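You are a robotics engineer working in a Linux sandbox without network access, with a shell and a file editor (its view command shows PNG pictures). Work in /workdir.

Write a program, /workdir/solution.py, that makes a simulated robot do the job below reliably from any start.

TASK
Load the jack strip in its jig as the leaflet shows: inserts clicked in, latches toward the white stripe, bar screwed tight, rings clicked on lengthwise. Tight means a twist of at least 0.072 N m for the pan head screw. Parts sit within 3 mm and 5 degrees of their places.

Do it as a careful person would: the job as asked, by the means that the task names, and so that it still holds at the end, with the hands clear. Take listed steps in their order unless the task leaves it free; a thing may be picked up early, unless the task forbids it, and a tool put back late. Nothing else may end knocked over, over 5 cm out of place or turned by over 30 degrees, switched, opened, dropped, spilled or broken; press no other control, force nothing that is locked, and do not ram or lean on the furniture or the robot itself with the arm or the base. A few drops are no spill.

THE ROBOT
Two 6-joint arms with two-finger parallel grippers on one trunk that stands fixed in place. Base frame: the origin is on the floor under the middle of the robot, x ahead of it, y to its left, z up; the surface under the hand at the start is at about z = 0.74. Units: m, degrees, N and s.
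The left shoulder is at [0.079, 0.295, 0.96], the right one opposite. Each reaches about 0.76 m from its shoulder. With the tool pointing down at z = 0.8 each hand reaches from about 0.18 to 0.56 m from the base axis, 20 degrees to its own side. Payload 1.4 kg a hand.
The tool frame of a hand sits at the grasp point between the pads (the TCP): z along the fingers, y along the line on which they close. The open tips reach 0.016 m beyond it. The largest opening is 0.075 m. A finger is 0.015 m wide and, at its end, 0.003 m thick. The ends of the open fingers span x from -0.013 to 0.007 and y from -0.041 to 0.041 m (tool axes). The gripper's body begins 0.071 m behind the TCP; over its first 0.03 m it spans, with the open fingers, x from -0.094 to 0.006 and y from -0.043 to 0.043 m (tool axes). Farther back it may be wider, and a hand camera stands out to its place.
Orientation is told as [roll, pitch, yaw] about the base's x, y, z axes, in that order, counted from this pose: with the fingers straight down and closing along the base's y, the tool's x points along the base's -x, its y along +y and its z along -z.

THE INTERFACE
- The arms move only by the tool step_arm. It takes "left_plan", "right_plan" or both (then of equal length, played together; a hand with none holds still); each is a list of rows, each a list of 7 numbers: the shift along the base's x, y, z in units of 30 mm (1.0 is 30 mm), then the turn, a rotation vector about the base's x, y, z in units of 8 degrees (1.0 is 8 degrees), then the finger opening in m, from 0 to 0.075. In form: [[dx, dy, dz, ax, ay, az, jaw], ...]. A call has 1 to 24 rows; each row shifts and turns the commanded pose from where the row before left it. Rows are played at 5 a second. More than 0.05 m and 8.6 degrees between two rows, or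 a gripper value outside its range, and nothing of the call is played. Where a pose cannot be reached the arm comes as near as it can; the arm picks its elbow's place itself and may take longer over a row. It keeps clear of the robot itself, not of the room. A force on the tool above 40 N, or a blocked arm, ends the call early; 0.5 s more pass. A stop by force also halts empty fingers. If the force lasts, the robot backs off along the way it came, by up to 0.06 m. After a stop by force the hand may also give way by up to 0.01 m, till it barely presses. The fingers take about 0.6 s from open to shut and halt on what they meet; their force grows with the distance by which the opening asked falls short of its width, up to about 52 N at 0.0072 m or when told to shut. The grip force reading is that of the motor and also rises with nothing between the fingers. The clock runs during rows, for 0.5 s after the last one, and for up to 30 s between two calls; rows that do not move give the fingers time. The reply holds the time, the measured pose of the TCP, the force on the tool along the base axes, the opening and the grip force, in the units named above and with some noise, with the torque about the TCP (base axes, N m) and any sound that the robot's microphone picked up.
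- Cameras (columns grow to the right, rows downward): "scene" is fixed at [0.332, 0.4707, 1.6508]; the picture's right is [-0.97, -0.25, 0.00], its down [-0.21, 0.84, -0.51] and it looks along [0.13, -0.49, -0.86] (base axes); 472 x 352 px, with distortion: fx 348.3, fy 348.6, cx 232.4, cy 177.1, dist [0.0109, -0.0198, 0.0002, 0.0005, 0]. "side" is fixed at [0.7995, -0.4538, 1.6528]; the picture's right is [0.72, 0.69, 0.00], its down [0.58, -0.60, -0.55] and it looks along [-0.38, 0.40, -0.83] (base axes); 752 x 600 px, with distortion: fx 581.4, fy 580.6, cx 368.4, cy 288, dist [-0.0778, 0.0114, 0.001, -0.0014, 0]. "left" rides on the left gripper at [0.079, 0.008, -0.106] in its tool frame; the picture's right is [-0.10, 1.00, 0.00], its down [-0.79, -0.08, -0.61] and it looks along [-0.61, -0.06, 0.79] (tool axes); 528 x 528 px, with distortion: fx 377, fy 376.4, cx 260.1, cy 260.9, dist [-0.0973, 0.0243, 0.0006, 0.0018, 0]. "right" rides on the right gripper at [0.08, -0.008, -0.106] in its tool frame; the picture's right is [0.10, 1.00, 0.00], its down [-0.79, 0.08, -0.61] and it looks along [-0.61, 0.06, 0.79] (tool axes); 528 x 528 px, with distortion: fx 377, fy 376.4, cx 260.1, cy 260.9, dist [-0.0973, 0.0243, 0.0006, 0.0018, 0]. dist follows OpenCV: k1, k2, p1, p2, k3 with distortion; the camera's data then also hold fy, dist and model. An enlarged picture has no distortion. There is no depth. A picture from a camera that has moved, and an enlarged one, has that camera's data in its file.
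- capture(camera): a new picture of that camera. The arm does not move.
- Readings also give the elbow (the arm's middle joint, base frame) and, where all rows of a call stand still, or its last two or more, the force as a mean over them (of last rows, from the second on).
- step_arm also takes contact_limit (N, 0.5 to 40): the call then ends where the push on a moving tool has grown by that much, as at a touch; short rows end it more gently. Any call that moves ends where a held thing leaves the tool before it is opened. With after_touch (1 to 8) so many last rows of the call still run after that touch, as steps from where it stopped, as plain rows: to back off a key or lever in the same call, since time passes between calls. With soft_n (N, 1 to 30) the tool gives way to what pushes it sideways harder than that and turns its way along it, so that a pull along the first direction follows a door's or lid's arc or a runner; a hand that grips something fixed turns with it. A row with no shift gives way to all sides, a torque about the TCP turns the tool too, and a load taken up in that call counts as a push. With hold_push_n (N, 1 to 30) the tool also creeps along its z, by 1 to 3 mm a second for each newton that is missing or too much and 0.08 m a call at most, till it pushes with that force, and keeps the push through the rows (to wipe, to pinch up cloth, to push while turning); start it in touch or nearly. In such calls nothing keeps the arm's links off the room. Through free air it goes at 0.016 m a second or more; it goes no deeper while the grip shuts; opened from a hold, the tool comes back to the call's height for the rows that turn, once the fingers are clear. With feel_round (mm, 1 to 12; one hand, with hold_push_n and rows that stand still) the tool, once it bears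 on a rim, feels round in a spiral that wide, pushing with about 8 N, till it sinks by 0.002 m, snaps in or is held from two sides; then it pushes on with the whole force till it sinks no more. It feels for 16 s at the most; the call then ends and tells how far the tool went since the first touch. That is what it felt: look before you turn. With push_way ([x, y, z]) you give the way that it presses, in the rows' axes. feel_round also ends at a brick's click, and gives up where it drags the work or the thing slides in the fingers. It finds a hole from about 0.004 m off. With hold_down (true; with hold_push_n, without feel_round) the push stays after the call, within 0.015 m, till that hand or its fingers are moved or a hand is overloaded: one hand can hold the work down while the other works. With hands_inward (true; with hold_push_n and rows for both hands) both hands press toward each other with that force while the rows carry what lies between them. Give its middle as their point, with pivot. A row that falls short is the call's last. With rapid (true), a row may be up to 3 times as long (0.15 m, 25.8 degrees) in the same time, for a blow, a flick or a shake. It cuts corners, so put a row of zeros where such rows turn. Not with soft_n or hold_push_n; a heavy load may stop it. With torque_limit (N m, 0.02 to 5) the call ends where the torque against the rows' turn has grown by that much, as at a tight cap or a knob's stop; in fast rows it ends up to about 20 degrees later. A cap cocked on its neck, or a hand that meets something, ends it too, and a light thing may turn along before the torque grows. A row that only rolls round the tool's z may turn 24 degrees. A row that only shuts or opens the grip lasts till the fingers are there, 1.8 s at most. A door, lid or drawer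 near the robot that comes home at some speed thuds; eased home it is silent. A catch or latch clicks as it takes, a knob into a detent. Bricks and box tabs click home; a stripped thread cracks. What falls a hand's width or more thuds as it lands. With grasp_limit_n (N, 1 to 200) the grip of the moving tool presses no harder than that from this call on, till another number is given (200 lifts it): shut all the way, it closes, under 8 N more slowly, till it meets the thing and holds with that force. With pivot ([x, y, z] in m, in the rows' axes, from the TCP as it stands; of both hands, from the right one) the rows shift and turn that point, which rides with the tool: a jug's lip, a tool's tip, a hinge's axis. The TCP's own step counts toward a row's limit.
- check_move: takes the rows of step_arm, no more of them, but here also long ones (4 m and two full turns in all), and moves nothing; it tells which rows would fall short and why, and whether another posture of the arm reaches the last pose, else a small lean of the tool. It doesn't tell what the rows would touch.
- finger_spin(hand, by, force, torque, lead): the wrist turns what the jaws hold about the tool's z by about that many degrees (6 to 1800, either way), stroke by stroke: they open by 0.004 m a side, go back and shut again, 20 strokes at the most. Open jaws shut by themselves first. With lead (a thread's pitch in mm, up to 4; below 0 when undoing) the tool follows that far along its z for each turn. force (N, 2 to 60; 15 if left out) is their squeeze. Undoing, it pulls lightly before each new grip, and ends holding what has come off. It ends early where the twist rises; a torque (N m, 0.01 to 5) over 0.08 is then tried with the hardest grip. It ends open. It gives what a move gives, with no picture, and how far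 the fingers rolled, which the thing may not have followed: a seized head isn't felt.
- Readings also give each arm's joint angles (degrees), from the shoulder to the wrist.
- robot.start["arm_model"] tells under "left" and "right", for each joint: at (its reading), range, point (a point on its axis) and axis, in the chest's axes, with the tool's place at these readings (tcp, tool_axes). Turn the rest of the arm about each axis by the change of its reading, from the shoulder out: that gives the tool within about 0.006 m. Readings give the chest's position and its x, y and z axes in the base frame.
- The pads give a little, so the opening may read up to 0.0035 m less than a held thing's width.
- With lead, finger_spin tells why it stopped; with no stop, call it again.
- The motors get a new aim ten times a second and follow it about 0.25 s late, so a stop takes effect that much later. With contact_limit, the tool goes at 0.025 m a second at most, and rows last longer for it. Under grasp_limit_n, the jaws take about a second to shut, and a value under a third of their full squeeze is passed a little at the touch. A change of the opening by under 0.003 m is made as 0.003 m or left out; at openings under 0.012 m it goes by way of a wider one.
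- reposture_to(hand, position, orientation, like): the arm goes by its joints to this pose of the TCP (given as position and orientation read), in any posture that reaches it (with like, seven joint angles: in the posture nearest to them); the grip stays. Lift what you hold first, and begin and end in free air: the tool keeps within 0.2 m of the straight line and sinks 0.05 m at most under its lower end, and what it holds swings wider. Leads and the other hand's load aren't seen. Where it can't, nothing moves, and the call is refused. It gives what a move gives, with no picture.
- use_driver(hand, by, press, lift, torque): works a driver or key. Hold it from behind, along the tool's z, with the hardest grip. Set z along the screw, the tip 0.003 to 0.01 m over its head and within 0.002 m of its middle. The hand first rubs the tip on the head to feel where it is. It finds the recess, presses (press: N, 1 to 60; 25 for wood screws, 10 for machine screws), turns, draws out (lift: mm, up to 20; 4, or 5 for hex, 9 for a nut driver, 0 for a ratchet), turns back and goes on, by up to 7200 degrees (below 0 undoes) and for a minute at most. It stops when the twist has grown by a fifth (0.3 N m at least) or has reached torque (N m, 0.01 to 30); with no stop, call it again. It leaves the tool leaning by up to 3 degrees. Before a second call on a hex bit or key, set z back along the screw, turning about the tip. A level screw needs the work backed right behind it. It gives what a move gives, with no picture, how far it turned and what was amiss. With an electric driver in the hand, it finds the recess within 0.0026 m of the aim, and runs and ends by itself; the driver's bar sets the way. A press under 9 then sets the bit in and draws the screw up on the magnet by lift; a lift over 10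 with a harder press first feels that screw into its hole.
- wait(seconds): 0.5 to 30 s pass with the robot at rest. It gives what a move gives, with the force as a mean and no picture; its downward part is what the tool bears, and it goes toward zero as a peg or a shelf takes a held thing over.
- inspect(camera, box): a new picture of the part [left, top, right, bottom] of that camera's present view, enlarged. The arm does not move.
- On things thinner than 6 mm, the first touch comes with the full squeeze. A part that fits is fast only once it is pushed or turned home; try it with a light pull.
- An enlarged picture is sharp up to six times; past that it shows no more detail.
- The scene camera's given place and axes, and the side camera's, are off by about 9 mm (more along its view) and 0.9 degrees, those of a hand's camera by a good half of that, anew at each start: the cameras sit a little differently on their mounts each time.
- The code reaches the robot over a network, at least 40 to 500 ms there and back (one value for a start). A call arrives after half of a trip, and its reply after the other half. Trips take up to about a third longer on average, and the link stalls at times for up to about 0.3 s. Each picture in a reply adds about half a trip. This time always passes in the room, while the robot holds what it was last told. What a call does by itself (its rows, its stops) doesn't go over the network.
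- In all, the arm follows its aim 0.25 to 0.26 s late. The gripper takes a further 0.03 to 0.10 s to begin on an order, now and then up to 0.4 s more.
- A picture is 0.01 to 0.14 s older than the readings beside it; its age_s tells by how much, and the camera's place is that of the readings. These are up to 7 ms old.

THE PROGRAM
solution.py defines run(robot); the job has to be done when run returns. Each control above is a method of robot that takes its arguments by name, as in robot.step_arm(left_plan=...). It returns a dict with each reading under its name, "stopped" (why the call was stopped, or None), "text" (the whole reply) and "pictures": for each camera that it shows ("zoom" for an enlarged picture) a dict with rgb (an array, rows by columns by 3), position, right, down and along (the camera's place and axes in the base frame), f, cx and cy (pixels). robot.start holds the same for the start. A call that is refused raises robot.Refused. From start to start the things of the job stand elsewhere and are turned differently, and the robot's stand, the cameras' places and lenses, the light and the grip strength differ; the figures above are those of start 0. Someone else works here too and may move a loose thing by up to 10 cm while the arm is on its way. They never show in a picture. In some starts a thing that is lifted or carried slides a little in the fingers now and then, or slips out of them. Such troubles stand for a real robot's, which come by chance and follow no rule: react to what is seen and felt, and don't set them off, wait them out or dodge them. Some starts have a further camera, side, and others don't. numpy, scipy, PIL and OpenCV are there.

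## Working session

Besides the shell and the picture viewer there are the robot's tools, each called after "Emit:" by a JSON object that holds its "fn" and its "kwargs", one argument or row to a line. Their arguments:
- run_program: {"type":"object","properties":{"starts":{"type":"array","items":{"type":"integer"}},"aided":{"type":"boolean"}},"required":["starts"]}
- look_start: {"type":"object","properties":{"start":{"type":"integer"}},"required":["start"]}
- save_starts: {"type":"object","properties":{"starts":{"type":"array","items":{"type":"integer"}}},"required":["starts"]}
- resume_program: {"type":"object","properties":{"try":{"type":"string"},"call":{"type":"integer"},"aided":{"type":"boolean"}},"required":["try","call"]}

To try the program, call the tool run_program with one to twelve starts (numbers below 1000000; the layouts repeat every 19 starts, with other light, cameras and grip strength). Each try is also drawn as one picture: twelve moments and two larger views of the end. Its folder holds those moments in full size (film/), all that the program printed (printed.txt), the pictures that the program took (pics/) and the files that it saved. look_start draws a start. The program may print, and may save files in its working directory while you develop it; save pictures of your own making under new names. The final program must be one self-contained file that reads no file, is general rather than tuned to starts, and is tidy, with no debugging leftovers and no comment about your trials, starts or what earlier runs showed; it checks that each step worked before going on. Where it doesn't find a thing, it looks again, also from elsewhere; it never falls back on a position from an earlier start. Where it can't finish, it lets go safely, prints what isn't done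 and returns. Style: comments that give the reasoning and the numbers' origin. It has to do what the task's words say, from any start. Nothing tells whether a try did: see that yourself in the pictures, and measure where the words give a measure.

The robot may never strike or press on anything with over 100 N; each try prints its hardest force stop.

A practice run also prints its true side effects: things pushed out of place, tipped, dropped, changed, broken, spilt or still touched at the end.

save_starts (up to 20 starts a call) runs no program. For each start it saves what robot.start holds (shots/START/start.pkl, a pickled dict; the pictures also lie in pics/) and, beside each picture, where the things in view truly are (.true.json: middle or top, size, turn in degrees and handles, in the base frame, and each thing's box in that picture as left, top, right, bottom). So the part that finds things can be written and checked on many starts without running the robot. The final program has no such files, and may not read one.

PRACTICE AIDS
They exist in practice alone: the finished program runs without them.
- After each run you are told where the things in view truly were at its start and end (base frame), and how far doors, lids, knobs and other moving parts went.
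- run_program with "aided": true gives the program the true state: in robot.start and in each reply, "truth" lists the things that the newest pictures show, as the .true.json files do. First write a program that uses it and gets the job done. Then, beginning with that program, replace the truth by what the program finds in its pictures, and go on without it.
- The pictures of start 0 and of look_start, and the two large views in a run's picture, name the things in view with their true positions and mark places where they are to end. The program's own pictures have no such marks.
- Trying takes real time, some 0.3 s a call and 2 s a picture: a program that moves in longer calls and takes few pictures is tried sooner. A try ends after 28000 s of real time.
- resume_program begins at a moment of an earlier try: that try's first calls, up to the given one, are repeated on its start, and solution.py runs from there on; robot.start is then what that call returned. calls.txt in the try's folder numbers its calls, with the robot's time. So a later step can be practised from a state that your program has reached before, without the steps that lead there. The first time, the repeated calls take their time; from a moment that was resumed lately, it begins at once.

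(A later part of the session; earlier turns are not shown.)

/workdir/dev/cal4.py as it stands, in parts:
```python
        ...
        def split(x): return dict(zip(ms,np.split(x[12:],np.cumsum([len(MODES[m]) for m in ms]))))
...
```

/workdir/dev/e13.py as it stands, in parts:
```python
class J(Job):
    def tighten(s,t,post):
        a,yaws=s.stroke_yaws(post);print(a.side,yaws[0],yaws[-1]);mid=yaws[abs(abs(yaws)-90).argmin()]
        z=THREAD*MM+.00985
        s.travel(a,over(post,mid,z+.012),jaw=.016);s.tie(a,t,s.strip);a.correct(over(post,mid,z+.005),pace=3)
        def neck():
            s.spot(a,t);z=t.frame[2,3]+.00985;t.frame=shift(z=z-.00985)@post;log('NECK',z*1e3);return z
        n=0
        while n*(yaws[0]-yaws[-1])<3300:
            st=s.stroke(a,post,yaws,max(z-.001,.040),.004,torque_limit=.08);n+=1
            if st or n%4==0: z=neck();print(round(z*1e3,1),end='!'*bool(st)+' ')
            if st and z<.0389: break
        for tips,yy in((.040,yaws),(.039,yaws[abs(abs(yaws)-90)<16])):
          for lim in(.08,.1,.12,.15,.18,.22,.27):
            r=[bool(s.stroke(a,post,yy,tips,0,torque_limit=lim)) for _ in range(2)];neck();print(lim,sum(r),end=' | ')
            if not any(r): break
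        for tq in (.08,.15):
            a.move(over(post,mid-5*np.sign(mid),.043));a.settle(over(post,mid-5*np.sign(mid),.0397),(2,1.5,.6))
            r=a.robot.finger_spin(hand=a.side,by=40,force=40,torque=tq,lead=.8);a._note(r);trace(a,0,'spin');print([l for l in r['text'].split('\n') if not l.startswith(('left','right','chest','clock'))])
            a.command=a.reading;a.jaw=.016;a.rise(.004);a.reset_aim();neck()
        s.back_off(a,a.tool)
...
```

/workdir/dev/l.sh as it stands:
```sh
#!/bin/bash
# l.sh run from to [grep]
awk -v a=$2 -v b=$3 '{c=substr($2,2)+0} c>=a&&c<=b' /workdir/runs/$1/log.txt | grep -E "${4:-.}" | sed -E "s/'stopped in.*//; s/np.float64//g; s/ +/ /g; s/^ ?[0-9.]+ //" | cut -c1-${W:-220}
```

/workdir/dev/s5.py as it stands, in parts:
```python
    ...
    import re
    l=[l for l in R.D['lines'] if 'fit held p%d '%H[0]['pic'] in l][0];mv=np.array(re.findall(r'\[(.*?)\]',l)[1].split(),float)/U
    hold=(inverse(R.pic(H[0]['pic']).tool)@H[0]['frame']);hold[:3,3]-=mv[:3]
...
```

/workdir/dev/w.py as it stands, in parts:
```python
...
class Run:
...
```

Emit:
{"fn": "run_program", "kwargs": {
  "starts": [25,27],
  "aided": true
}}

```text
start 25: the program ran to its end; ended at 1942 s after 1231 calls; force stops 1, the hardest at 40 N; side effects: none; picture: runs/017_start25/film.png
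truly, at the start (base frame, m): cable support bar middle [0.559, 0.192, 0.746], turned -20.0 degrees; blue data jack middle [0.55, 0.316, 0.755], turned -82.0 degrees; yellow phone jack middle [0.584, -0.161, 0.755], turned -83.0 degrees; white coax coupler middle [0.399, 0.301, 0.757], turned -111.0 degrees; blue data jack middle [0.395, -0.273, 0.755], turned 11.0 degrees; green fiber coupler middle [0.425, -0.336, 0.756], turned -117.0 degrees; red alarm jack middle [0.45, 0.278, 0.755], turned 63.0 degrees; blue data jack middle [0.501, 0.316, 0.755], turned -121.0 degrees; white coax coupler middle [0.663, -0.201, 0.757], turned -53.0 degrees; yellow phone jack middle [0.482, -0.323, 0.755], turned -1.0 degrees; green fiber coupler middle [0.519, -0.217, 0.756], turned -127.0 degrees; pan head screw middle [0.6, 0.36, 0.757], turned -90.0 degrees; orange cable ring middle [0.6, -0.245, 0.762], turned 0.0 degrees; pan head screw middle [0.6, 0.31, 0.757], turned -90.0 degrees; orange cable ring middle [0.6, -0.295, 0.762], turned 0.0 degrees; cross screwdriver middle [0.489, -0.413, 0.755], turned -15.0 degrees
truly, at the end (base frame, m): cable support bar middle [0.505, 0.0, 0.81], turned -90.0 degrees; blue data jack middle [0.55, 0.316, 0.755], turned -82.0 degrees; yellow phone jack middle [0.584, -0.161, 0.755], turned -83.0 degrees; white coax coupler middle [0.399, 0.301, 0.757], turned -111.0 degrees; blue data jack middle [0.395, -0.273, 0.755], turned 11.0 degrees; green fiber coupler middle [0.425, -0.336, 0.756], turned -117.0 degrees; red alarm jack middle [0.45, 0.278, 0.755], turned 63.0 degrees; blue data jack middle [0.501, 0.316, 0.755], turned -121.0 degrees; white coax coupler middle [0.663, -0.201, 0.757], turned -53.0 degrees; yellow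 phone jack middle [0.482, -0.323, 0.755], turned -1.0 degrees; green fiber coupler middle [0.519, -0.217, 0.756], turned -127.0 degrees; pan head screw middle [0.505, 0.112, 0.804], turned 37.0 degrees; orange cable ring middle [0.505, 0.05, 0.825], turned 90.0 degrees; pan head screw middle [0.505, -0.112, 0.804], turned -139.0 degrees; orange cable ring middle [0.505, -0.05, 0.825], turned 89.0 degrees; jack strip middle [0.505, 0.0, 0.784], turned -90.0 degrees
18 80
left 95.0 25.0
43.1 42.3 41.6 40.8 40.1 39.3 39.6! 39.0 38.3 38.5! 0.08 2 | 0.1 2 | 0.12 2 | 0.15 2 | 0.18 0 | 0.08 2 | 0.1 2 | 0.12 2 | 0.15 2 | 0.18 0 | ['fingers rolled: 1.0', 'strokes: 2', 'stopped: the twist at the wrist rose to the torque asked for']
['fingers rolled: 40.0', 'strokes: 2']
right -35.0 -95.0
43.0 42.3 42.0 41.3 41.0 40.5 39.9 39.5 39.0 38.8 38.5 37.8! 0.08 2 | 0.1 0 | 0.08 0 | ['stops so far: 1, the hardest at 40 N', 'stopped: the force on the tool passed its limit at 40 N (the readings are from after the stop); the commanded pose is now the measured one', 'fingers rolled: 0.0', 'strokes: 0']
['stops so far: 1, the hardest at 40 N', 'fingers rolled: 0.0', 'strokes: 0', 'stopped: the arm has no room for the strokes']

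start 27: the program ran to its end; ended at 2187 s after 1255 calls; force stops 1, the hardest at 49 N; side effects: none; picture: runs/017_start27/film.png
truly, at the start (base frame, m): cable support bar middle [0.528, 0.209, 0.746], turned -7.0 degrees; blue data jack middle [0.366, 0.177, 0.755], turned -77.0 degrees; yellow phone jack middle [0.597, -0.125, 0.755], turned -57.0 degrees; white coax coupler middle [0.533, 0.35, 0.757], turned -103.0 degrees; blue data jack middle [0.355, -0.296, 0.755], turned 16.0 degrees; green fiber coupler middle [0.441, -0.35, 0.756], turned -95.0 degrees; red alarm jack middle [0.548, 0.313, 0.755], turned 88.0 degrees; blue data jack middle [0.358, 0.279, 0.755], turned -91.0 degrees; white coax coupler middle [0.41, -0.109, 0.757], turned -56.0 degrees; yellow phone jack middle [0.509, -0.242, 0.755], turned 4.0 degrees; green fiber coupler middle [0.548, -0.247, 0.756], turned -76.0 degrees; pan head screw middle [0.6, 0.36, 0.757], turned -90.0 degrees; orange cable ring middle [0.6, -0.245, 0.762], turned 0.0 degrees; pan head screw middle [0.6, 0.31, 0.757], turned -90.0 degrees; orange cable ring middle [0.6, -0.295, 0.762], turned 0.0 degrees; cross screwdriver middle [0.675, -0.417, 0.755], turned 8.0 degrees
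truly, at the end (base frame, m): cable support bar middle [0.505, 0.0, 0.809], turned -90.0 degrees; blue data jack middle [0.366, 0.177, 0.755], turned -77.0 degrees; yellow phone jack middle [0.597, -0.125, 0.755], turned -57.0 degrees; white coax coupler middle [0.533, 0.35, 0.757], turned -103.0 degrees; blue data jack middle [0.355, -0.296, 0.755], turned 16.0 degrees; green fiber coupler middle [0.441, -0.35, 0.756], turned -95.0 degrees; red alarm jack middle [0.548, 0.313, 0.755], turned 88.0 degrees; blue data jack middle [0.358, 0.279, 0.755], turned -91.0 degrees; white coax coupler middle [0.41, -0.109, 0.757], turned -56.0 degrees; yellow phone jack middle [0.509, -0.242, 0.755], turned 4.0 degrees; green fiber coupler middle [0.548, -0.247, 0.756], turned -76.0 degrees; pan head screw middle [0.505, 0.112, 0.806], turned 148.0 degrees; orange cable ring middle [0.505, 0.05, 0.825], turned 89.0 degrees; pan head screw middle [0.505, -0.112, 0.804], turned -158.0 degrees; orange cable ring middle [0.505, -0.05, 0.825], turned 89.0 degrees; jack strip middle [0.505, 0.0, 0.784], turned -90.0 degrees
18 83
left 95.0 25.0
43.4 42.4 41.3 40.9 41.0 41.0 40.0 39.9 40.0 39.5 39.7 40.2 0.08 1 | 0.1 0 | 0.08 0 | ['stops so far: 2, the hardest at 49 N', 'fingers rolled: 0.0', 'strokes: 0', 'stopped: the grip shut on nothing']
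['stops so far: 2, the hardest at 49 N', 'fingers rolled: 0.0', 'strokes: 0', 'stopped: the grip shut on nothing']
the right screw: it missed its hole
right -25.0 -95.0
43.1 42.2 42.0 41.4 41.0! 40.7 40.0 39.6 38.4! 0.08 2 | 0.1 2 | 0.12 2 | 0.15 2 | 0.18 1 | 0.22 0 | 0.08 2 | 0.1 2 | 0.12 2 | 0.15 0 | ['stops so far: 2, the hardest at 49 N', 'fingers rolled: 2.0', 'strokes: 3', 'stopped: the arm has no room for the strokes']
['stops so far: 2, the hardest at 49 N', 'fingers rolled: 3.0', 'strokes: 3', 'stopped: the arm has no room for the strokes']
```

```bash
cd /workdir/dev && cat > st.py <<'E'
from w import *
import re
R=Run(sys.argv[1]);lo,hi=int(sys.argv[2]),int(sys.argv[3]);yaws={};last={};c0=0;out='';k=True
def arr(l): return np.array(re.search(r'\[(.*?)\]',l)[1].split(),float)
for l in R.D['lines']:
    c=int(l.split()[1][1:])
    m=re.search(r'TRUE pan head screw \[(.*?)\] (\S+) (\S+)',l)
    if m and abs(float(m[1].split(',')[0])-.505)<.01: yaws[float(m[1].split(',')[1])>0]=float(m[2])
    if not lo<=c<=hi: continue
    if ' mv ' in l: k=arr(l)[1]>0
    if 'NECK' in l: print('   neck',l.split()[-1],tie)
    if 'fit tie' in l: tie=re.sub(' +',' ',l[l.rindex(']',0,-2)+1:])
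    if ' stroke ' in l: out='c%d n%d '%(c,c-c0)+str(arr(l)[:3].round(1))+' '+l.split()[-1][:4];c0=c;last=dict(yaws)
    if 'torque_limit' in l: out+=' '+re.search(r'F \[.*?\]',l)[0]+re.search(r' jaw \S+ \S+',l)[0]+' L'+re.search(r"limit': ([\d.]+)",l)[1]+' STOP'*('stopped' in l)
    if ' turned ' in l: print(re.sub(' +',' ',out+' end'+str(arr(l)[[0,1,2,5]].round(1))),'turn',(last.get(k,0)-yaws.get(k,0)+90)%360-90)
E
python3 st.py 017_start27 200 520; echo; python3 st.py 017_start25 990 1200
```

```text
c202 n202 [-1.4 -0.7 0.5] 42.4 F [-10.6 4.5 -0.2] jaw 7.60 27.00 L0.08 end[-1. -2. 0.7 0.1] turn 67.0
c209 n7 [ 0. -1.1 0.1] 42.4 F [-11.1 4. 0.3] jaw 7.80 46.50 L0.08 end[-0.9 -2. 0.2 0.2] turn 69.0
   neck 42.38  0.58 [ 0.26 -0.75 0.84]
c218 n9 [-0.2 -0.5 -0.5] 41.3 F [ 9.5 -3.4 3.1] jaw 7.70 46.20 L0.08 end[-1.4 -2.2 -0. 0. ] turn 70.0
c225 n7 [-0.4 -1.2 -0.5] 41.3 F [10. -1.9 2.7] jaw 7.80 46.30 L0.08 end[-1.1 -1.9 -0.2 0.1] turn 69.0
c233 n8 [-0.8 -0.4 -0.2] 41.3 F [-9.9 4.8 -0.7] jaw 7.70 47.00 L0.08 end[-1.2 -2.5 0.1 -0.1] turn 69.0
c241 n8 [-0.2 -0.6 -0.4] 41.3 F [-10. 5.6 -0.3] jaw 7.70 45.80 L0.08 end[-1. -2.4 0. 0.2] turn 68.0
   neck 41.33  0.56 [0.53 0.55 0.15]
c249 n8 [-0.5 -1. 0. ] 40.3 F [-12.1 5. -0.3] jaw 7.80 46.30 L0.08 end[-1.6 -2.9 -0. -0. ] turn 70.0
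c256 n7 [-0.8 -0.7 0. ] 40.3 F [-10.2 5.6 0.3] jaw 7.70 46.10 L0.08 end[-1.1 -2.5 0.7 0.1] turn 70.0
c262 n6 [-1.2 -1.4 -0. ] 40.3 F [-11.6 5.2 -0.6] jaw 7.80 45.70 L0.08 end[-1.7 -3.4 0.2 -0. ] turn 70.0
c268 n6 [-0.9 -1.1 0.5] 40.3 F [-10.3 5.8 -0.6] jaw 7.70 46.40 L0.08 end[-1.5 -3.3 0.2 -0.3] turn 70.0
   neck 40.88  0.57 [-0.35 -0.38 0.07]
c279 n11 [0.3 0.5 0.4] 40.0 F [-6. 4.1 -0.1] jaw 7.40 48.60 L0.08 end[-1.4 -2.2 1.1 0.2] turn 70.0
c285 n6 [ 0.2 -1.2 0.2] 40.0 F [-11.2 6.2 0.6] jaw 7.60 44.20 L0.08 end[-2.3 -3.3 0.7 0.1] turn 70.0
c290 n5 [-0.8 -2. 0.3] 40.0 F [-11.5 5.5 0.7] jaw 7.40 47.50 L0.08 end[-2.5 -3.5 0.9 -0. ] turn 69.0
c299 n9 [-1.9 -0.6 0.7] 40.0 F [ 7.2 -1.9 4. ] jaw 3.90 0.10 L0.08 end[-5. -1.3 3.2 3. ] turn 0.0
   neck 41.05  0.44 [ 0.96 1.03 -0.69]
c310 n11 [-3.6 -0.3 1. ] 40.0 F [10.6 -3.1 3.4] jaw 3.20 0.10 L0.08 end[-9. 3. 2.3 2.6] turn 1.0
c319 n9 [-3.9 -1.1 1.4] 40.0 F [-3. 1.5 2.7] jaw 3.80 0.10 L0.08 end[-5.6 -2.4 3.8 2.9] turn 0.0
c328 n9 [-4.6 -0.9 0.7] 40.0 F [ 8.2 -1.1 3.7] jaw 2.80 0.10 L0.08 end[-9.9 2. 2.2 2.7] turn 3.0
c337 n9 [-5. -0.7 0.6] 40.0 F [-4.6 3. 2. ] jaw 2.90 0.10 L0.08 end[-10.8 1.6 1.9 2.7] turn 0.0
   neck 40.97  0.54 [-0.38 -2.02 0.26]
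c348 n11 [-4.3 -1.4 0.7] 40.0 F [-8.1 3.2 1. ] jaw 3.20 0.00 L0.08 end[-9.8 1.2 2.4 2.4] turn 0.0
c357 n9 [-11.2 -1.2 0.2] 40.0 F [-10.1 4.3 -0.1] jaw 3.40 0.10 L0.08 end[-9.1 -1.1 2.5 2.8] turn 1.0
c366 n9 [-9.4 -1.4 0.9] 40.0 F [-11.7 5.8 0.9] jaw 3.60 0.20 L0.08 end[-9.9 -0.7 2.1 2.7] turn 1.0
c375 n9 [-9.6 -1.8 0.9] 40.0 F [-10.7 3.5 0.1] jaw 4.30 0.10 L0.08 end[-8.6 -2.4 2.1 2.8] turn 0.0
   neck 39.95  0.50 [0.21 0.75 0.08]
c386 n11 [-11.7 -1.7 -0.1] 40.0 F [-9.8 4. -0.5] jaw 3.80 0.00 L0.08 end[-10.3 0.5 2.3 2.6] turn -1.0
c395 n9 [-10.2 -1.7 0.9] 40.0 F [-9.9 4.1 0. ] jaw 4.80 0.00 L0.08 end[-8. -5.4 2. 2.6] turn 1.0
c404 n9 [-7.6 -2.7 1.5] 40.0 F [-10.4 4.6 0.8] jaw 4.50 0.00 L0.08 end[-10.8 -0.2 2.1 2.5] turn -2.0
c413 n9 [-10.4 -1.1 0. ] 40.0 F [ 8.5 -2.5 0.7] jaw 4.30 0.50 L0.08 end[-8.4 -4.9 1.4 2.7] turn 3.0
   neck 39.95  0.51 [-0.3 -0.37 0.42]
c424 n11 [-7.6 -3.2 1.3] 40.0 F [-12.7 4.8 0.4] jaw 3.90 0.70 L0.08 end[-8.6 -5.6 1.3 2.7] turn 1.0
c433 n9 [-7.8 -2.9 1.6] 40.0 F [0.8 0.7 2. ] jaw 3.10 0.10 L0.08 end[-10.9 -3.5 0.9 2.5] turn 5.0
c442 n9 [-8. -4. 1.5] 40.0 F [-3.9 1. 1.9] jaw 3.40 0.10 L0.08 end[-7.6 -5.9 1.6 1.4] turn 0.0
c451 n9 [-7.8 -4.3 1.4] 40.0 F [-10.3 5.3 0.9] jaw 4.10 0.10 L0.08 end[-7.6 -6. 1.6 1.5] turn 2.0
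   neck 40.04  0.49 [ 0.3 -0.26 0.05]
c462 n11 [-7.8 -4.9 2. ] 40.0 F [-8.8 3.6 0.6] jaw 3.20 0.00 L0.08 end[-7.7 -6.9 1.4 1.4] turn 0.0
c471 n9 [-6.9 -4.6 2. ] 40.0 F [ 9.5 -2.4 1.3] jaw 3.60 0.10 L0.08 end[-8.9 -6.8 0.8 1.3] turn 6.0
c480 n9 [-9.9 -4.4 0.8] 40.0 F [-10. 3.9 0.7] jaw 4.30 0.10 L0.08 end[-8.3 -6.6 1.6 1.4] turn 5.0
c489 n9 [-8.3 -5.7 1.6] 40.0 F [-10.5 4.4 0.1] jaw 3.90 0.00 L0.08 end[-8. -7.2 1.5 1.4] turn 7.0
   neck 39.49  0.49 [-0.18 -0.33 -0.24]
c500 n11 [-6.1 -6.1 2.1] 40.0 F [-7.5 3.3 1.1] jaw 5.00 0.20 L0.08 end[-8.1 -6.5 0.9 1.2] turn 1.0
c509 n9 [-7. -5.3 1.6] 40.0 F [-10.1 3.9 1. ] jaw 2.90 0.00 L0.08 end[-7.8 -7.2 1.3 1.4] turn 1.0
c518 n9 [-7.8 -5.7 1.4] 40.0 F [-10.3 5.1 0.3] jaw 2.90 0.10 L0.08 end[-8.1 -7.5 1.7 1.5] turn 0.0

c993 n993 [0.8 0.2 0.5] 40.0 F [-3.4 -0.2 1.3] jaw 7.80 25.80 L0.08 end[ 0.2 -1.6 0.3 -0.1] turn 1.0
   neck 38.83  0.60 [-0.18 0.58 -0.33]
c1003 n10 [ 0.7 -0.4 -0.2] 40.0 F [1.7 1.2 4.4] jaw 3.50 0.00 L0.08 end[ 2. 3.1 6.3 -0.3] turn 0.0
c1012 n9 [15.4 4.7 13.8] 40.0 F [7.9 1.8 3.3] jaw 3.00 0.10 L0.08 end[ 5.6 -0.2 3.4 -0.4] turn 0.0
c1021 n9 [5.1 0.5 1.4] 40.0 F [5.9 0.8 5.2] jaw 3.80 0.00 L0.08 end[ 3.2 -4. 3.3 -0.3] turn 0.0
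c1030 n9 [6.8 2.1 2.6] 40.0 F [8.3 0.9 3.3] jaw 3.50 0.00 L0.08 end[ 4.1 0.4 3.4 -0.5] turn 0.0
   neck 38.49  0.53 [-1.79 -0.06 -0.16]
c1041 n11 [ 1.3 -0.6 1.2] 40.0 F [6. 1.5 1.5] jaw 7.80 27.80 L0.08 end[ 1.4 -1.2 0.8 0.4] turn 1.0
c1050 n9 [ 0.5 -0.8 1.4] 40.0 F [1.5 0.8 0. ] jaw 7.30 47.80 L0.08 STOP end[ 2.5 -1.6 1.7 56.8] turn -1.0
   neck 37.79  0.49 [1.83 0.84 2.37]
c1062 n12 [-0.5 -1.2 0.2] 40.0 F [6.4 1. 2.6] jaw 7.30 59.00 L0.08 STOP end[ 0.1 -0.6 0.5 56.2] turn 0.0
c1073 n11 [-0.8 -0.6 -0.6] 40.0 F [-4.7 -2.2 -2. ] jaw 7.30 59.60 L0.08 STOP end[ 1. -0.2 1.1 56.7] turn 2.0
   neck 38.00  0.47 [ 1.37 -0.03 0.5 ]
c1086 n13 [1.1 0.1 2.3] 40.0 F [7.4 1.8 3.4] jaw 0.00 42.50 L0.1 end[0.4 1.6 0.7 0.6] turn 0.0
c1095 n9 [2.8 1. 2.4] 40.0 F [7. 2.1 4.1] jaw 0.00 44.90 L0.1 end[1.5 3.8 4.2 0.3] turn 0.0
   neck 38.12  0.56 [-3.12 -1.45 -3.35]
c1106 n11 [5.7 6. 5.2] 39.0 F [3.3 0.7 9.5] jaw 0.00 45.10 L0.08 end[-0.3 5.8 7.3 0.9] turn 0.0
c1115 n9 [2.9 6.7 5.1] 39.0 F [2.9 0.7 9.9] jaw 0.00 45.10 L0.08 end[-2.3 6.4 7.3 1. ] turn 0.0
   neck 38.18  0.59 [ 2.2 -0.47 -0.82]
   neck 38.52  0.56 [-0.3 0.24 1.85]
   neck 38.10  0.59 [-0.79 0.92 -0.16]
```

```bash
cd /workdir/dev && W=170 ./l.sh 017_start27 283 324 'mv|tie|TRUE' | sed -E 's/T \[[^]]*\]//'; python3 - <<'E'
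from w import *
R=Run('017_start27')
print([(f['pic'],R.D['pics'][f['pic']]['call']) for f in R.fits if f['tag']=='tie' and 240<R.D['pics'][f['pic']]['call']<430])
E
```

```text
c283 TRUE pan head screw [0.505, 0.111, 0.806] 97.00 0
c283 mv l 10 [ -2.4 105.2 57.1] lag [-2.5 -6.9 -2. 0.4 0.4 -0.5] F [ 6.3 -1.1 0.3]  jaw 16.40 0.00 
c284 mv l 2 [ -0.6 109.6 56.9] lag [-2.1 -8.3 -1.7 0.6 0.6 -0.1] F [ 7.3 -3.2 -0.5]  jaw 16.40 0.10 
c285 mv l 1 [ 0.2 110.8 56.2] lag [-1.6 -8.6 -1.8 0.4 0.4 0.2] F [ 6. -2.5 -0.1]  jaw 16.40 0.10 
c286 TRUE pan head screw [0.505, 0.111, 0.807] 97.00 0
c286 TRUE jack strip [0.505, -0.001, 0.785] -90.00 0
c286 mv l 4 [ 0.8 111. 57.1] lag [-1. -8.4 -0.9 0.2 0.1 -0. ] F [-5.2 2.4 0.4]  jaw 7.60 44.70 
c287 TRUE pan head screw [0.506, 0.111, 0.806] 27.00 1
c287 mv l 14 [ -2.3 108.7 56.7] lag [-2.3 -3.4 0.6 1.2 0.2 0.1] F [-11.2 6.2 0.6]  jaw 7.60 44.20 {'torque_limit': 0.08} 
c288 TRUE pan head screw [0.505, 0.111, 0.806] 27.00 0
c288 mv l 3 [ -2.8 110.7 58.1] lag [-2.7 -1.4 2.1 1.9 0.2 -0. ] F [-7.2 5.2 0.8]  jaw 15.50 0.10 
c289 TRUE pan head screw [0.506, 0.111, 0.806] 54.00 0
c289 mv l 10 [ -2. 105.5 57. ] lag [-2.1 -6.6 -2.1 0.4 0.1 -0.2] F [ 7. -1.7 -1.5]  jaw 15.50 0.10 
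c290 mv l 2 [ -0.8 110. 56.3] lag [-1.9 -7.6 -2.3 0.6 0.2 0.1] F [ 5.5 -2.5 0. ]  jaw 15.50 0.00 
c291 TRUE pan head screw [0.505, 0.112, 0.807] 54.00 0
c291 mv l 4 [ 0.6 109.3 57.1] lag [-0.5 -8.3 -1.5 0.3 -0. 0.1] F [-1.8 0.7 0.7]  jaw 7.40 47.40 
c292 TRUE cable support bar [0.506, -0.001, 0.81] -90.00 1
c292 TRUE pan head screw [0.506, 0.111, 0.807] -15.00 1
c292 mv l 14 [ -2.5 108.5 56.9] lag [-2.5 -3.6 0.8 1.4 0.4 -0. ] F [-11.5 5.5 0.7]  jaw 7.40 47.50 {'torque_limit': 0.08} 
c293 TRUE pan head screw [0.506, 0.111, 0.806] -15.00 0
c293 mv l 3 [ -2.8 110.8 58.6] lag [-2.7 -1.3 2.5 2.2 0.4 -0.2] F [-7.7 4.4 0.3]  jaw 16.20 0.00 
c294 TRUE pan head screw [0.505, 0.112, 0.806] -12.00 0
c294 mv l 10 [-10. 113.6 59.6] lag [-10.3 0.6 0.4 2.3 -4.2 -53.5] F [-8.6 3.8 0.7]  jaw 16.20 0.10 stopped in row 10 (left hand): the arm was blocke
c295 TRUE pan head screw [0.506, 0.112, 0.806] -12.00 1
c295 TRUE jack strip [0.506, 0.0, 0.784] -90.00 1
c295 mv l 7 [-11.6 109.7 57.5] lag [-10.6 -3.1 0.4 -1.6 2.7 1.5] F [ 1.1 -2.2 0.2]  jaw 16.20 0.10 ['stops so far: 1']
c296 TRUE cable support bar [0.514, -0.001, 0.812] -90.00 10
c296 TRUE pan head screw [0.513, 0.112, 0.809] -12.00 10
c296 TRUE jack strip [0.509, 0.0, 0.787] -90.00 10
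c296 mv l 3 [ -3.7 110.2 59.4] lag [-12.7 -4. 3. -2. 3.3 2.1] F [ 0.7 -1.8 3.9]  jaw 16.20 0.10 ['stops so far: 1']
c297 TRUE cable support bar [0.518, -0.001, 0.813] -90.00 15
c297 TRUE pan head screw [0.517, 0.112, 0.81] -13.00 15
c297 TRUE jack strip [0.511, 0.0, 0.789] -90.00 15
c297 mv l 1 [ -0.2 111.2 57.6] lag [-9.2 -3.9 3.7 -1.9 2.4 2.4] F [-3.1 -0.2 6.4]  jaw 16.20 0.10 ['stops so far: 1']
c298 mv l 1 [ -0.2 111.2 57.6] lag [-9.2 -4.3 4.5 -2. 2.4 2.6] F [-1.1 -0.2 6.3]  jaw 16.20 0.10 ['stops so far: 1']
c299 TRUE cable support bar [0.516, -0.001, 0.813] -90.00 13
c299 TRUE pan head screw [0.516, 0.112, 0.81] -13.00 13
c299 TRUE jack strip [0.51, 0.0, 0.788] -90.00 13
c299 mv l 1 [ -1.9 111.5 56.7] lag [-10.8 -4.4 4.3 -2. 2.9 2.1] F [-7.4 2.5 5.7]  jaw 16.20 0.00 ['stops so far: 1']
c300 TRUE cable support bar [0.513, 0.0, 0.813] -90.00 9
c300 TRUE pan head screw [0.512, 0.112, 0.809] -13.00 9
c300 TRUE jack strip [0.508, 0.0, 0.788] -90.00 9
c300 mv l 4 [ -0.8 111.6 55.8] lag [-9.7 -4.2 3.4 -2.1 2.7 2.1] F [ 4.1 -1.5 5.5]  jaw 4.50 0.90 ['stops so far: 1']
c301 TRUE cable support bar [0.512, 0.0, 0.813] -90.00 9
c301 TRUE pan head screw [0.512, 0.112, 0.809] -12.00 9
c301 mv l 14 [ -5. 110.7 59.1] lag [-4.9 -1.3 3. 0.2 1.8 3.1] F [ 7.2 -1.9 4. ]  jaw 3.90 0.10 {'torque_limit': 0.08} ['stops so far: 1']
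c302 TRUE cable support bar [0.507, -0.001, 0.81] -90.00 2
c302 TRUE pan head screw [0.507, 0.111, 0.807] -12.00 2
c302 TRUE jack strip [0.506, -0.001, 0.785] -90.00 2
c302 mv l 3 [ -7.1 111.7 58. ] lag [-7.1 -0.3 1.8 0.4 2.6 2.6] F [-9.5 2.8 0. ]  jaw 16.00 0.00 ['stops so far: 1']
c303 fit tie p106 strip [ 1.3 1. -0.6 -0.1 0.2 0.2] 0.44 [ 0.96 1.03 -0.69]
c305 TRUE pan head screw [0.506, 0.112, 0.806] -48.00 0
c305 TRUE jack strip [0.506, 0.0, 0.784] -90.00 0
c305 mv l 10 [-12.3 108.5 58.4] lag [-12.4 -3.5 -0.8 -1.6 3.4 1.4] F [-4.8 -1. 0.3]  jaw 15.80 0.10 ['stops so far: 1']
c306 TRUE cable support bar [0.511, -0.001, 0.812] -90.00 7
c306 TRUE pan head screw [0.511, 0.112, 0.808] -48.00 7
c306 TRUE jack strip [0.508, 0.0, 0.787] -90.00 7
c306 mv l 2 [ -6.7 109.9 60. ] lag [-15.7 -4.6 2.1 -2.2 4. 2. ] F [-10.4 1.4 3.2]  jaw 15.70 0.10 ['stops so far: 1']
c307 TRUE cable support bar [0.513, -0.001, 0.812] -90.00 9
c307 TRUE pan head screw [0.512, 0.112, 0.809] -48.00 9
c307 TRUE jack strip [0.509, 0.0, 0.787] -90.00 9
c307 mv l 1 [ -5.7 110.4 58.6] lag [-14.7 -5.2 3.7 -2.3 3.7 2.1] F [-5.1 -0.2 5.5]  jaw 15.70 0.10 ['stops so far: 1']
c308 TRUE cable support bar [0.517, -0.001, 0.813] -90.00 13
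c308 TRUE pan head screw [0.516, 0.112, 0.81] -48.00 13
c308 TRUE jack strip [0.511, 0.0, 0.788] -90.00 13
c308 mv l 1 [ -2.7 111. 57.5] lag [-11.6 -5.4 4.2 -2.2 2.9 2.1] F [-7.8 1.4 5.5]  jaw 15.70 0.10 ['stops so far: 1']
c309 mv l 1 [ -2.6 111. 57.5] lag [-11.5 -5.9 4.9 -2.3 2.9 2.2] F [-8.5 0.6 4.7]  jaw 15.70 0.20 ['stops so far: 1']
c310 TRUE cable support bar [0.516, -0.001, 0.813] -90.00 12
c310 TRUE pan head screw [0.515, 0.112, 0.81] -48.00 12
c310 TRUE jack strip [0.51, 0.0, 0.788] -90.00 12
c310 mv l 1 [ -3.6 111.7 57. ] lag [-12.5 -5.8 5.1 -2.4 3.1 1.8] F [-10.4 1.2 6.7]  jaw 15.70 0.00 ['stops so far: 1']
c311 TRUE cable support bar [0.511, -0.001, 0.812] -90.00 6
c311 TRUE pan head screw [0.51, 0.112, 0.808] -48.00 6
c311 TRUE jack strip [0.508, 0.0, 0.786] -90.00 6
c311 mv l 4 [ -3.7 113.1 55.3] lag [-12.6 -4.4 3.4 -2. 3.3 2. ] F [-5.9 0.5 4.1]  jaw 4.10 4.00 ['stops so far: 1']
c312 TRUE pan head screw [0.506, 0.112, 0.806] -49.00 0
c312 mv l 14 [ -9. 115. 58.4] lag [-9. 3. 2.2 1.2 2.9 2.6] F [10.6 -3.1 3.4]  jaw 3.20 0.10 {'torque_limit': 0.08} ['stops so far: 1']
c313 TRUE pan head screw [0.506, 0.111, 0.806] -49.00 0
c313 TRUE jack strip [0.506, -0.001, 0.784] -90.00 0
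c313 mv l 3 [-11.9 119. 58.5] lag [-11.9 6.9 2.3 2.5 3.5 2.3] F [-9.9 5.6 0.9]  jaw 16.00 0.00 ['stops so far: 1']
c314 TRUE cable support bar [0.508, -0.001, 0.81] -90.00 2
c314 TRUE pan head screw [0.507, 0.111, 0.807] -49.00 2
c314 mv l 10 [-11.3 110.1 58.4] lag [-11.4 -1.9 -0.8 -1.1 3. 1.7] F [ 8. -3.6 -0.1]  jaw 16.00 0.00 ['stops so far: 1']
c315 TRUE pan head screw [0.516, 0.111, 0.81] -50.00 13
c315 TRUE jack strip [0.51, -0.001, 0.788] -90.00 13
c315 mv l 2 [ -3.1 109.9 59. ] lag [-12.1 -3.1 1.2 -1.5 3.1 2.1] F [-7.6 2. 2. ]  jaw 16.00 0.10 ['stops so far: 1']
c316 TRUE cable support bar [0.517, -0.001, 0.813] -90.00 14
c316 TRUE pan head screw [0.516, 0.111, 0.81] -50.00 14
c316 TRUE jack strip [0.511, -0.001, 0.789] -90.00 14
c316 mv l 1 [ -2.1 110.4 58.7] lag [-11. -3.7 2.9 -1.7 2.8 2.3] F [-2.1 -0.1 4.1]  jaw 16.00 0.00 ['stops so far: 1']
c317 TRUE pan head screw [0.517, 0.111, 0.81] -50.00 14
c317 mv l 1 [ -2.2 110.1 58.3] lag [-11.1 -4.8 4.2 -1.8 2.9 2.2] F [-8.6 2.1 4.9]  jaw 16.00 0.10 ['stops so far: 1']
c318 TRUE cable support bar [0.515, -0.001, 0.813] -90.00 11
c318 TRUE pan head screw [0.514, 0.111, 0.809] -50.00 11
c318 TRUE jack strip [0.509, -0.001, 0.788] -90.00 11
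c318 mv l 1 [ -4.1 111. 57.5] lag [-13. -4.9 4.6 -2. 3.3 1.8] F [ 1.9 -1.8 8. ]  jaw 16.00 0.00 ['stops so far: 1']
c319 TRUE cable support bar [0.515, -0.001, 0.813] -90.00 12
c319 TRUE pan head screw [0.515, 0.111, 0.81] -50.00 12
c319 TRUE jack strip [0.509, -0.001, 0.788] -90.00 12
c319 mv l 1 [ -3.9 110.9 57.5] lag [-12.8 -5.5 5.3 -2.2 3.4 1.7] F [-8.7 2. 4.9]  jaw 16.00 0.00 ['stops so far: 1']
c320 TRUE cable support bar [0.513, -0.001, 0.813] -90.00 9
c320 TRUE pan head screw [0.513, 0.112, 0.809] -50.00 9
c320 mv l 4 [ -1.5 111.3 56.6] lag [-10.4 -5.1 4.5 -2.2 2.8 1.8] F [ 3.2 -1.8 5.7]  jaw 4.20 1.90 ['stops so far: 1']
c321 TRUE cable support bar [0.514, -0.001, 0.813] -90.00 10
c321 TRUE pan head screw [0.513, 0.111, 0.809] -50.00 10
c321 TRUE jack strip [0.509, -0.001, 0.788] -90.00 10
c321 mv l 14 [ -5.6 109.6 59.9] lag [-5.5 -2.5 3.7 0.2 1.8 2.9] F [-3. 1.5 2.7]  jaw 3.80 0.10 {'torque_limit': 0.08} ['stops so far: 1']
c322 TRUE cable support bar [0.508, -0.001, 0.811] -90.00 3
c322 TRUE pan head screw [0.508, 0.111, 0.807] -51.00 3
c322 TRUE jack strip [0.506, -0.001, 0.785] -90.00 3
c322 mv l 3 [ -7.7 110.2 60.2] lag [-7.6 -1.9 4. 0.1 2.5 2.8] F [-9. 4. -1.6]  jaw 15.80 0.00 ['stops so far: 1']
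c323 TRUE pan head screw [0.506, 0.112, 0.806] -81.00 1
c323 mv l 10 [-11.1 108. 58.9] lag [-11.2 -4. -0.3 -1.4 3.2 1.6] F [ 5.1 -3.2 1.4]  jaw 15.70 0.00 ['stops so far: 1']
c324 TRUE pan head screw [0.515, 0.112, 0.809] -82.00 12
c324 mv l 2 [ -2.7 108.9 60.3] lag [-11.6 -6.1 2.9 -1.8 3.1 2.1] F [ 0.8 -3.4 5.8]  jaw 15.50 0.10 ['stops so far: 1']
[(100, 245), (103, 272), (106, 303), (109, 341), (112, 379), (115, 417)]
```

```bash
cd /workdir/dev && for r in "017_start27 120 295" "017_start25 120 470" "017_start25 690 1005"; do echo $r; ./l.sh $r 'mv . 10 ' | sed -E 's/ mv.*lag//; s/ F .*//' | awk 'NR%2==1' | tr '\n' ' '; echo; done;  W=170 ./l.sh 017_start27 128 152 'mv|tie' | sed -E 's/T \[[^]]*\]//';W=170 ./l.sh 017_start25 990 1012 'mv|tie|TRUE' | sed -E 's/T \[[^]]*\]//'
```

```text
017_start27 120 295
c158 [ 0.5 0.3 -0.1 -0.1 0.1 -0.2] c172 [-0.9 -0.8 -2.2 0.2 0.3 -0.5] c190 [-1.3 -0.9 -1.8 0.4 0.5 -0.3] c201 [-1.7 -2.4 -1.8 0.2 0.3 -0.4] c215 [-2.1 -2.4 -2.5 0.4 0.3 -0.3] c229 [-2. -4. -1.5 0.2 0.4 -0.6] c247 [-1.9 -5. -1.7 0.4 0.3 -0.4] c260 [-0.9 -5. -0.2 0.5 0.2 -0.3] c274 [-1.4 -6.9 -1.1 0.3 0.2 -0.4] c289 [-2.1 -6.6 -2.1 0.4 0.1 -0.2] 
017_start25 120 470
c163 [ 0.4 0.2 -1.7 0.2 0.2 -0.5] c174 [-0.1 0.8 -3.1 0.1 0.5 -0.4] c184 [ 0.1 1.8 -3.5 -0. 0.4 -0.5] c192 [-0.1 1.2 -3.4 0.1 0.4 -0.6] c202 [ 0.5 0.8 -3.6 0.1 0.4 -0.6] c212 [ 0.6 0.7 -4.4 -0.1 0.3 -0.6] c225 [ 0.7 0.1 -4.5 -0.2 0.5 -0.8] c238 [ 2.3 -1.9 -4.5 -0.6 0. -0.8] c255 [ 3.4 -2.2 -4.3 -1. 0.1 -0.9] c272 [ 3.5 -2.3 -4.3 -1.1 0.2 -1.2] c292 [-1.8 1.4 -4.4 0. 1.4 -1.4] c310 [-1.7 1.7 -4.4 -0.3 1.6 -1.5] c330 [ 2.3 -2.9 -4.3 -1.4 0.7 -1.7] c352 [-0.7 0.4 -1.1 0.1 0.3 -0.2] c364 [ 0.1 1.4 -2.8 0.2 0.3 -0.2] c372 [-0.3 2.8 -2.6 0.2 0.2 -0.4] c386 [-0. 1.1 -3.8 0.4 0.2 -0.4] c406 [ 0.1 -0. -1.2 0.1 0.3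 -0.3] c425 [-1.3 1.8 -1. 0.1 0.3 -0.4] c446 [-0.9 0.3 -0.2 0.2 -0. -0.2] c465 [-0.4 0.4 -1.7 0.2 0.1 -0.1] 
017_start25 690 1005
c697 [ 0.8 -1.2 -0.1 0. -0.1 -0.2] c711 [ 0.8 -1.2 2.2 0.3 -0.3 -0.1] c725 [ 1.8 -1.1 1.1 -0. -0.1 -0.5] c737 [ 1.4 -0.6 2. 0.1 -0.1 -0.2] c750 [ 1.3 -0.5 1. -0.1 -0.3 -0.6] c762 [ 0.4 -0.9 2.6 0. -0.1 -0.6] c775 [ 1.1 -0.8 2.3 0.1 0.1 -0.8] c793 [ 1.4 -0.7 0.5 -0.1 0.3 -0.8] c813 [ 2.8 -1.5 -0.6 -0.1 -0.4 -1.1] c831 [ 2.9 -0.8 2.3 0.1 -0.2 -0.9] c851 [ 1.4 -1. 0.8 -0.1 0.2 -0.9] c869 [ 2.3 -1.2 1.6 -0.1 0.1 -1.1] c889 [ 3.1 -1.4 2.7 0.2 0. -1.4] c904 [ 3.8 -0.5 1.6 0.2 -0.1 -1.4] c924 [ 2.8 -0.8 2.6 0.1 0.5 -1.2] c942 [ 2. -1.7 0.8 0. 0.4 -1.3] c962 [-1.1 -2.7 -2.2 -0.4 1.2 -1.7] c980 [-1.2 -2.6 -1.4 -0.3 1.3 -1.5] c999 [-1. -3. -1. -0.2 1.1 -1.2] 
c128 mv l 1 [ 93. 357.6 3.7] lag [ 0.4 -0.3 1.1 -0.4 0. -0.4] F [1.5 0.5 2.9]  jaw 21.10 0.00 
c129 mv l 1 [ 92.8 357.6 3.7] lag [ 0.5 -0.3 1.2 0.2 0. -0.2] F [2.9 0.1 2.4]  jaw 21.10 0.10 
c130 mv l 4 [ 93.6 358.1 3.7] lag [ 1.3 0.2 1.2 0.2 -0.4 -0.1] F [-1.1 -0.4 2.3]  jaw 7.70 45.60 
c131 mv l 5 [ 91.8 357.8 25.6] lag [-0.7 0.3 -2.9 0.4 0.1 0.1] F [ 0.3 0.3 -3.2]  jaw 7.70 45.70 
c133 mv l 48 [ 14. 237.4 85. ] lag [ 12.5 121.8 13.5 7.5 -4.7 -98.3] F [-2.7 0.7 -2.1]  jaw 7.70 44.90 
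c134 mv l 48 [ -0.4 115.1 72. ] lag [-0.5 -0.2 1.1 -0. -0.2 -0.1] F [-0.3 0.5 0.7]  jaw 7.70 45.40 
c135 fit tie p75 strip [-1.8 -2.3 -2.3 -0. 0. -0.3] 0.64 [-1.22 -2.29 -2.39]
c137 mv l 1 [ 0.8 116.1 70.6] lag [-1.1 0.7 0.4 0.1 -0.3 -0.1] F [-1.3 1.7 2.4]  jaw 7.70 45.80 
c138 fit tie p78 strip [ 0.1 -0.1 0. 0.1 -0. -0. ] 0.64 [ 0.05 -0.12 0.13]
c140 mv l 1 [ 0.9 115.2 70.4] lag [-1.3 0.5 0.4 0.2 -0.3 0. ] F [-5.9 1.9 -0.5]  jaw 7.70 45.50 
c141 fit tie p81 strip [ 0.1 0.1 -0.1 0. -0. -0. ] 0.65 [ 0.15 0.08 -0.05]
c143 mv l 2 [ 1.6 114.9 65.1] lag [-0.4 0.2 1.1 0.2 -0.2 0.1] F [-1.5 1.7 1.6]  jaw 7.70 45.30 
c144 fit tie p84 strip [ 0. 0.1 -0.2 0. 0. 0. ] 0.66 [ 0.05 0.03 -0.18]
c146 mv l 5 [ 1.6 115.1 56.6] lag [-0.4 0.5 2.1 0.2 -0.1 0.1] F [-1.5 0.1 2.5]  jaw 7.70 45.40 
c147 fit tie p87 strip [-0.3 0.4 0.3 -0.1 -0.5 -0.3] 0.60 [-0.07 0.41 0.14]
c148 mv l 2 [ 1.6 114.4 56.1] lag [-0.6 0.2 3.7 0.2 -0.1 0.1] F [ 1.7 -0.2 5.9]  jaw 7.70 45.30 
c149 mv l 3 [ 2.8 114.4 57.2] lag [ 0.6 0.2 4.9 -0. -0.5 0.1] F [ 1.9 -0.1 1. ]  jaw 20.70 0.00 
c150 mv l 1 [ 2.6 114.4 56.5] lag [ 1. 0.2 2.3 -0. -0.4 0.2] F [-8.7 1.9 1.3]  jaw 20.70 0.00 
c151 mv l 3 [ 0.8 115.3 75.8] lag [-0.4 1.2 -2. 0. 0.1 0.2] F [-3.3 0.9 -1.9]  jaw 20.70 0.10 
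c152 mv l 0 [ 0.5 116.4 75.1] lag [-0.3 1.1 -0.7 0.1 0.1 0.1] F [ 4.6 -2. 1.5]  jaw 20.70 0.00 reset 
c990 mv r 1 [ 6.8 -110.9 61.5] lag [ 6.4 -1.8 2.3 0.5 -0.6 -1.4] F [8.4 1.4 5.9]  jaw 15.70 0.10 
c991 mv r 2 [ 4.2 -111.1 59. ] lag [ 9.6 -1.4 4.2 0.5 -1.6 -1.1] F [8.3 1. 6.4]  jaw 15.70 0.00 
c992 mv r 1 [ 1. -111.7 56.9] lag [ 9.5 -1.5 4.1 0.1 -1.3 -1. ] F [8.7 1. 6.9]  jaw 15.70 0.10 
c993 mv r 1 [ 0.8 -111.8 56.5] lag [ 9.8 -1.5 4.1 0.1 -1.6 -0.9] F [-5.9 -3.1 4. ]  jaw 15.70 0.10 
c994 mv r 4 [ 1.3 -111.2 56.8] lag [10.3 -0.9 4.4 0.1 -1.3 -1. ] F [ 3.9 -0.3 5.8]  jaw 7.80 25.10 
c995 TRUE pan head screw [0.505, -0.112, 0.804] -137.00 0
c995 mv r 12 [ 0.1 -113.6 56.3] lag [ 0.1 -1.5 0.4 0.4 0.8 -0.1] F [-3.4 -0.2 1.3]  jaw 7.80 25.80 {'torque_limit': 0.08} 
c996 mv r 3 [ 1.1 -112.9 56.5] lag [ 1.1 -0.9 0.5 0.3 0.4 -0.6] F [-0.8 -1. 0. ]  jaw 15.90 0.00 
c997 fit tie p223 strip [-0. 0.5 -0.7 -0.2 0. -0.1] 0.60 [-0.18 0.58 -0.33]
c999 mv r 10 [ -1. -115.1 57.8] lag [-1. -3. -1. -0.2 1.1 -1.2] F [ 6.6 1.8 -2.2]  jaw 15.90 0.10 
c1000 mv r 1 [ 7. -110.8 63.6] lag [ 6.6 -0.8 5.2 0.7 -1. -1.5] F [-7.2 -3.7 3.5]  jaw 15.70 0.10 
c1001 mv r 2 [ 6.3 -110.7 63.1] lag [12. -0.1 11.1 0.8 -2.1 -1.4] F [ 5.8 -1.3 13.8]  jaw 15.70 0.10 
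c1002 mv r 2 [ 5.8 -110.5 61.5] lag [14.9 0.8 15.4 1.1 -3.2 -1.6] F [-1.1 -4.1 18.7]  jaw 15.70 0.10 
c1003 mv r 1 [ 0.7 -112.4 55.8] lag [ 9.9 -0.4 12.4 0.7 -1.4 -1.7] F [ 3.8 -3. 15.8]  jaw 15.70 0.10 
c1004 mv r 4 [ 8.1 -107.6 59.5] lag [17.3 4.4 15.7 2.4 -3.1 -1.7] F [ 2.6 -2.2 21.3]  jaw 3.50 0.90 
c1005 mv r 12 [ 2. -108.9 62.3] lag [ 2.2 3.3 6.2 2. 0.1 -0.4] F [1.7 1.2 4.4]  jaw 3.50 0.00 {'torque_limit': 0.08} 
c1006 mv r 3 [ 0.9 -109.3 62.2] lag [ 1. 2.9 6.1 1.9 0.4 -0.5] F [-0.3 0.2 5.9]  jaw 16.50 0.30 
c1007 mv r 10 [ 0.1 -115.2 58.2] lag [ 0.1 -3.1 -0.6 -0.2 1.2 -1.2] F [ 3.8 1. -0.9]  jaw 16.50 0.00 
c1008 mv r 1 [ 6.7 -110.4 62.4] lag [ 6.8 -0.6 4.3 0.6 -0.8 -1.4] F [-8. -1.9 0.7]  jaw 16.50 0.10 
c1009 mv r 2 [ 4.6 -110.6 58. ] lag [10.4 0. 5.2 0.5 -1.4 -1.6] F [-0.2 -2.1 8.5]  jaw 16.50 0.10 
c1010 mv r 1 [ 6.5 -109.8 60.3] lag [15.6 1.5 8.2 1.1 -3.1 -1.7] F [-5.2 -3.1 7.6]  jaw 16.50 0.10 
c1011 mv r 1 [ -2.6 -113.4 49.6] lag [ 6.4 -0.9 1.4 0.3 -0.4 -1.6] F [-3.9 -2. 0.8]  jaw 16.50 0.00 
c1012 mv r 2 [ 15.4 -107.3 69.8] lag [22.9 4.5 15.1 2.1 -5.1 -1.6] F [ 0.9 -2.8 19.7]  jaw 16.50 0.70 
```

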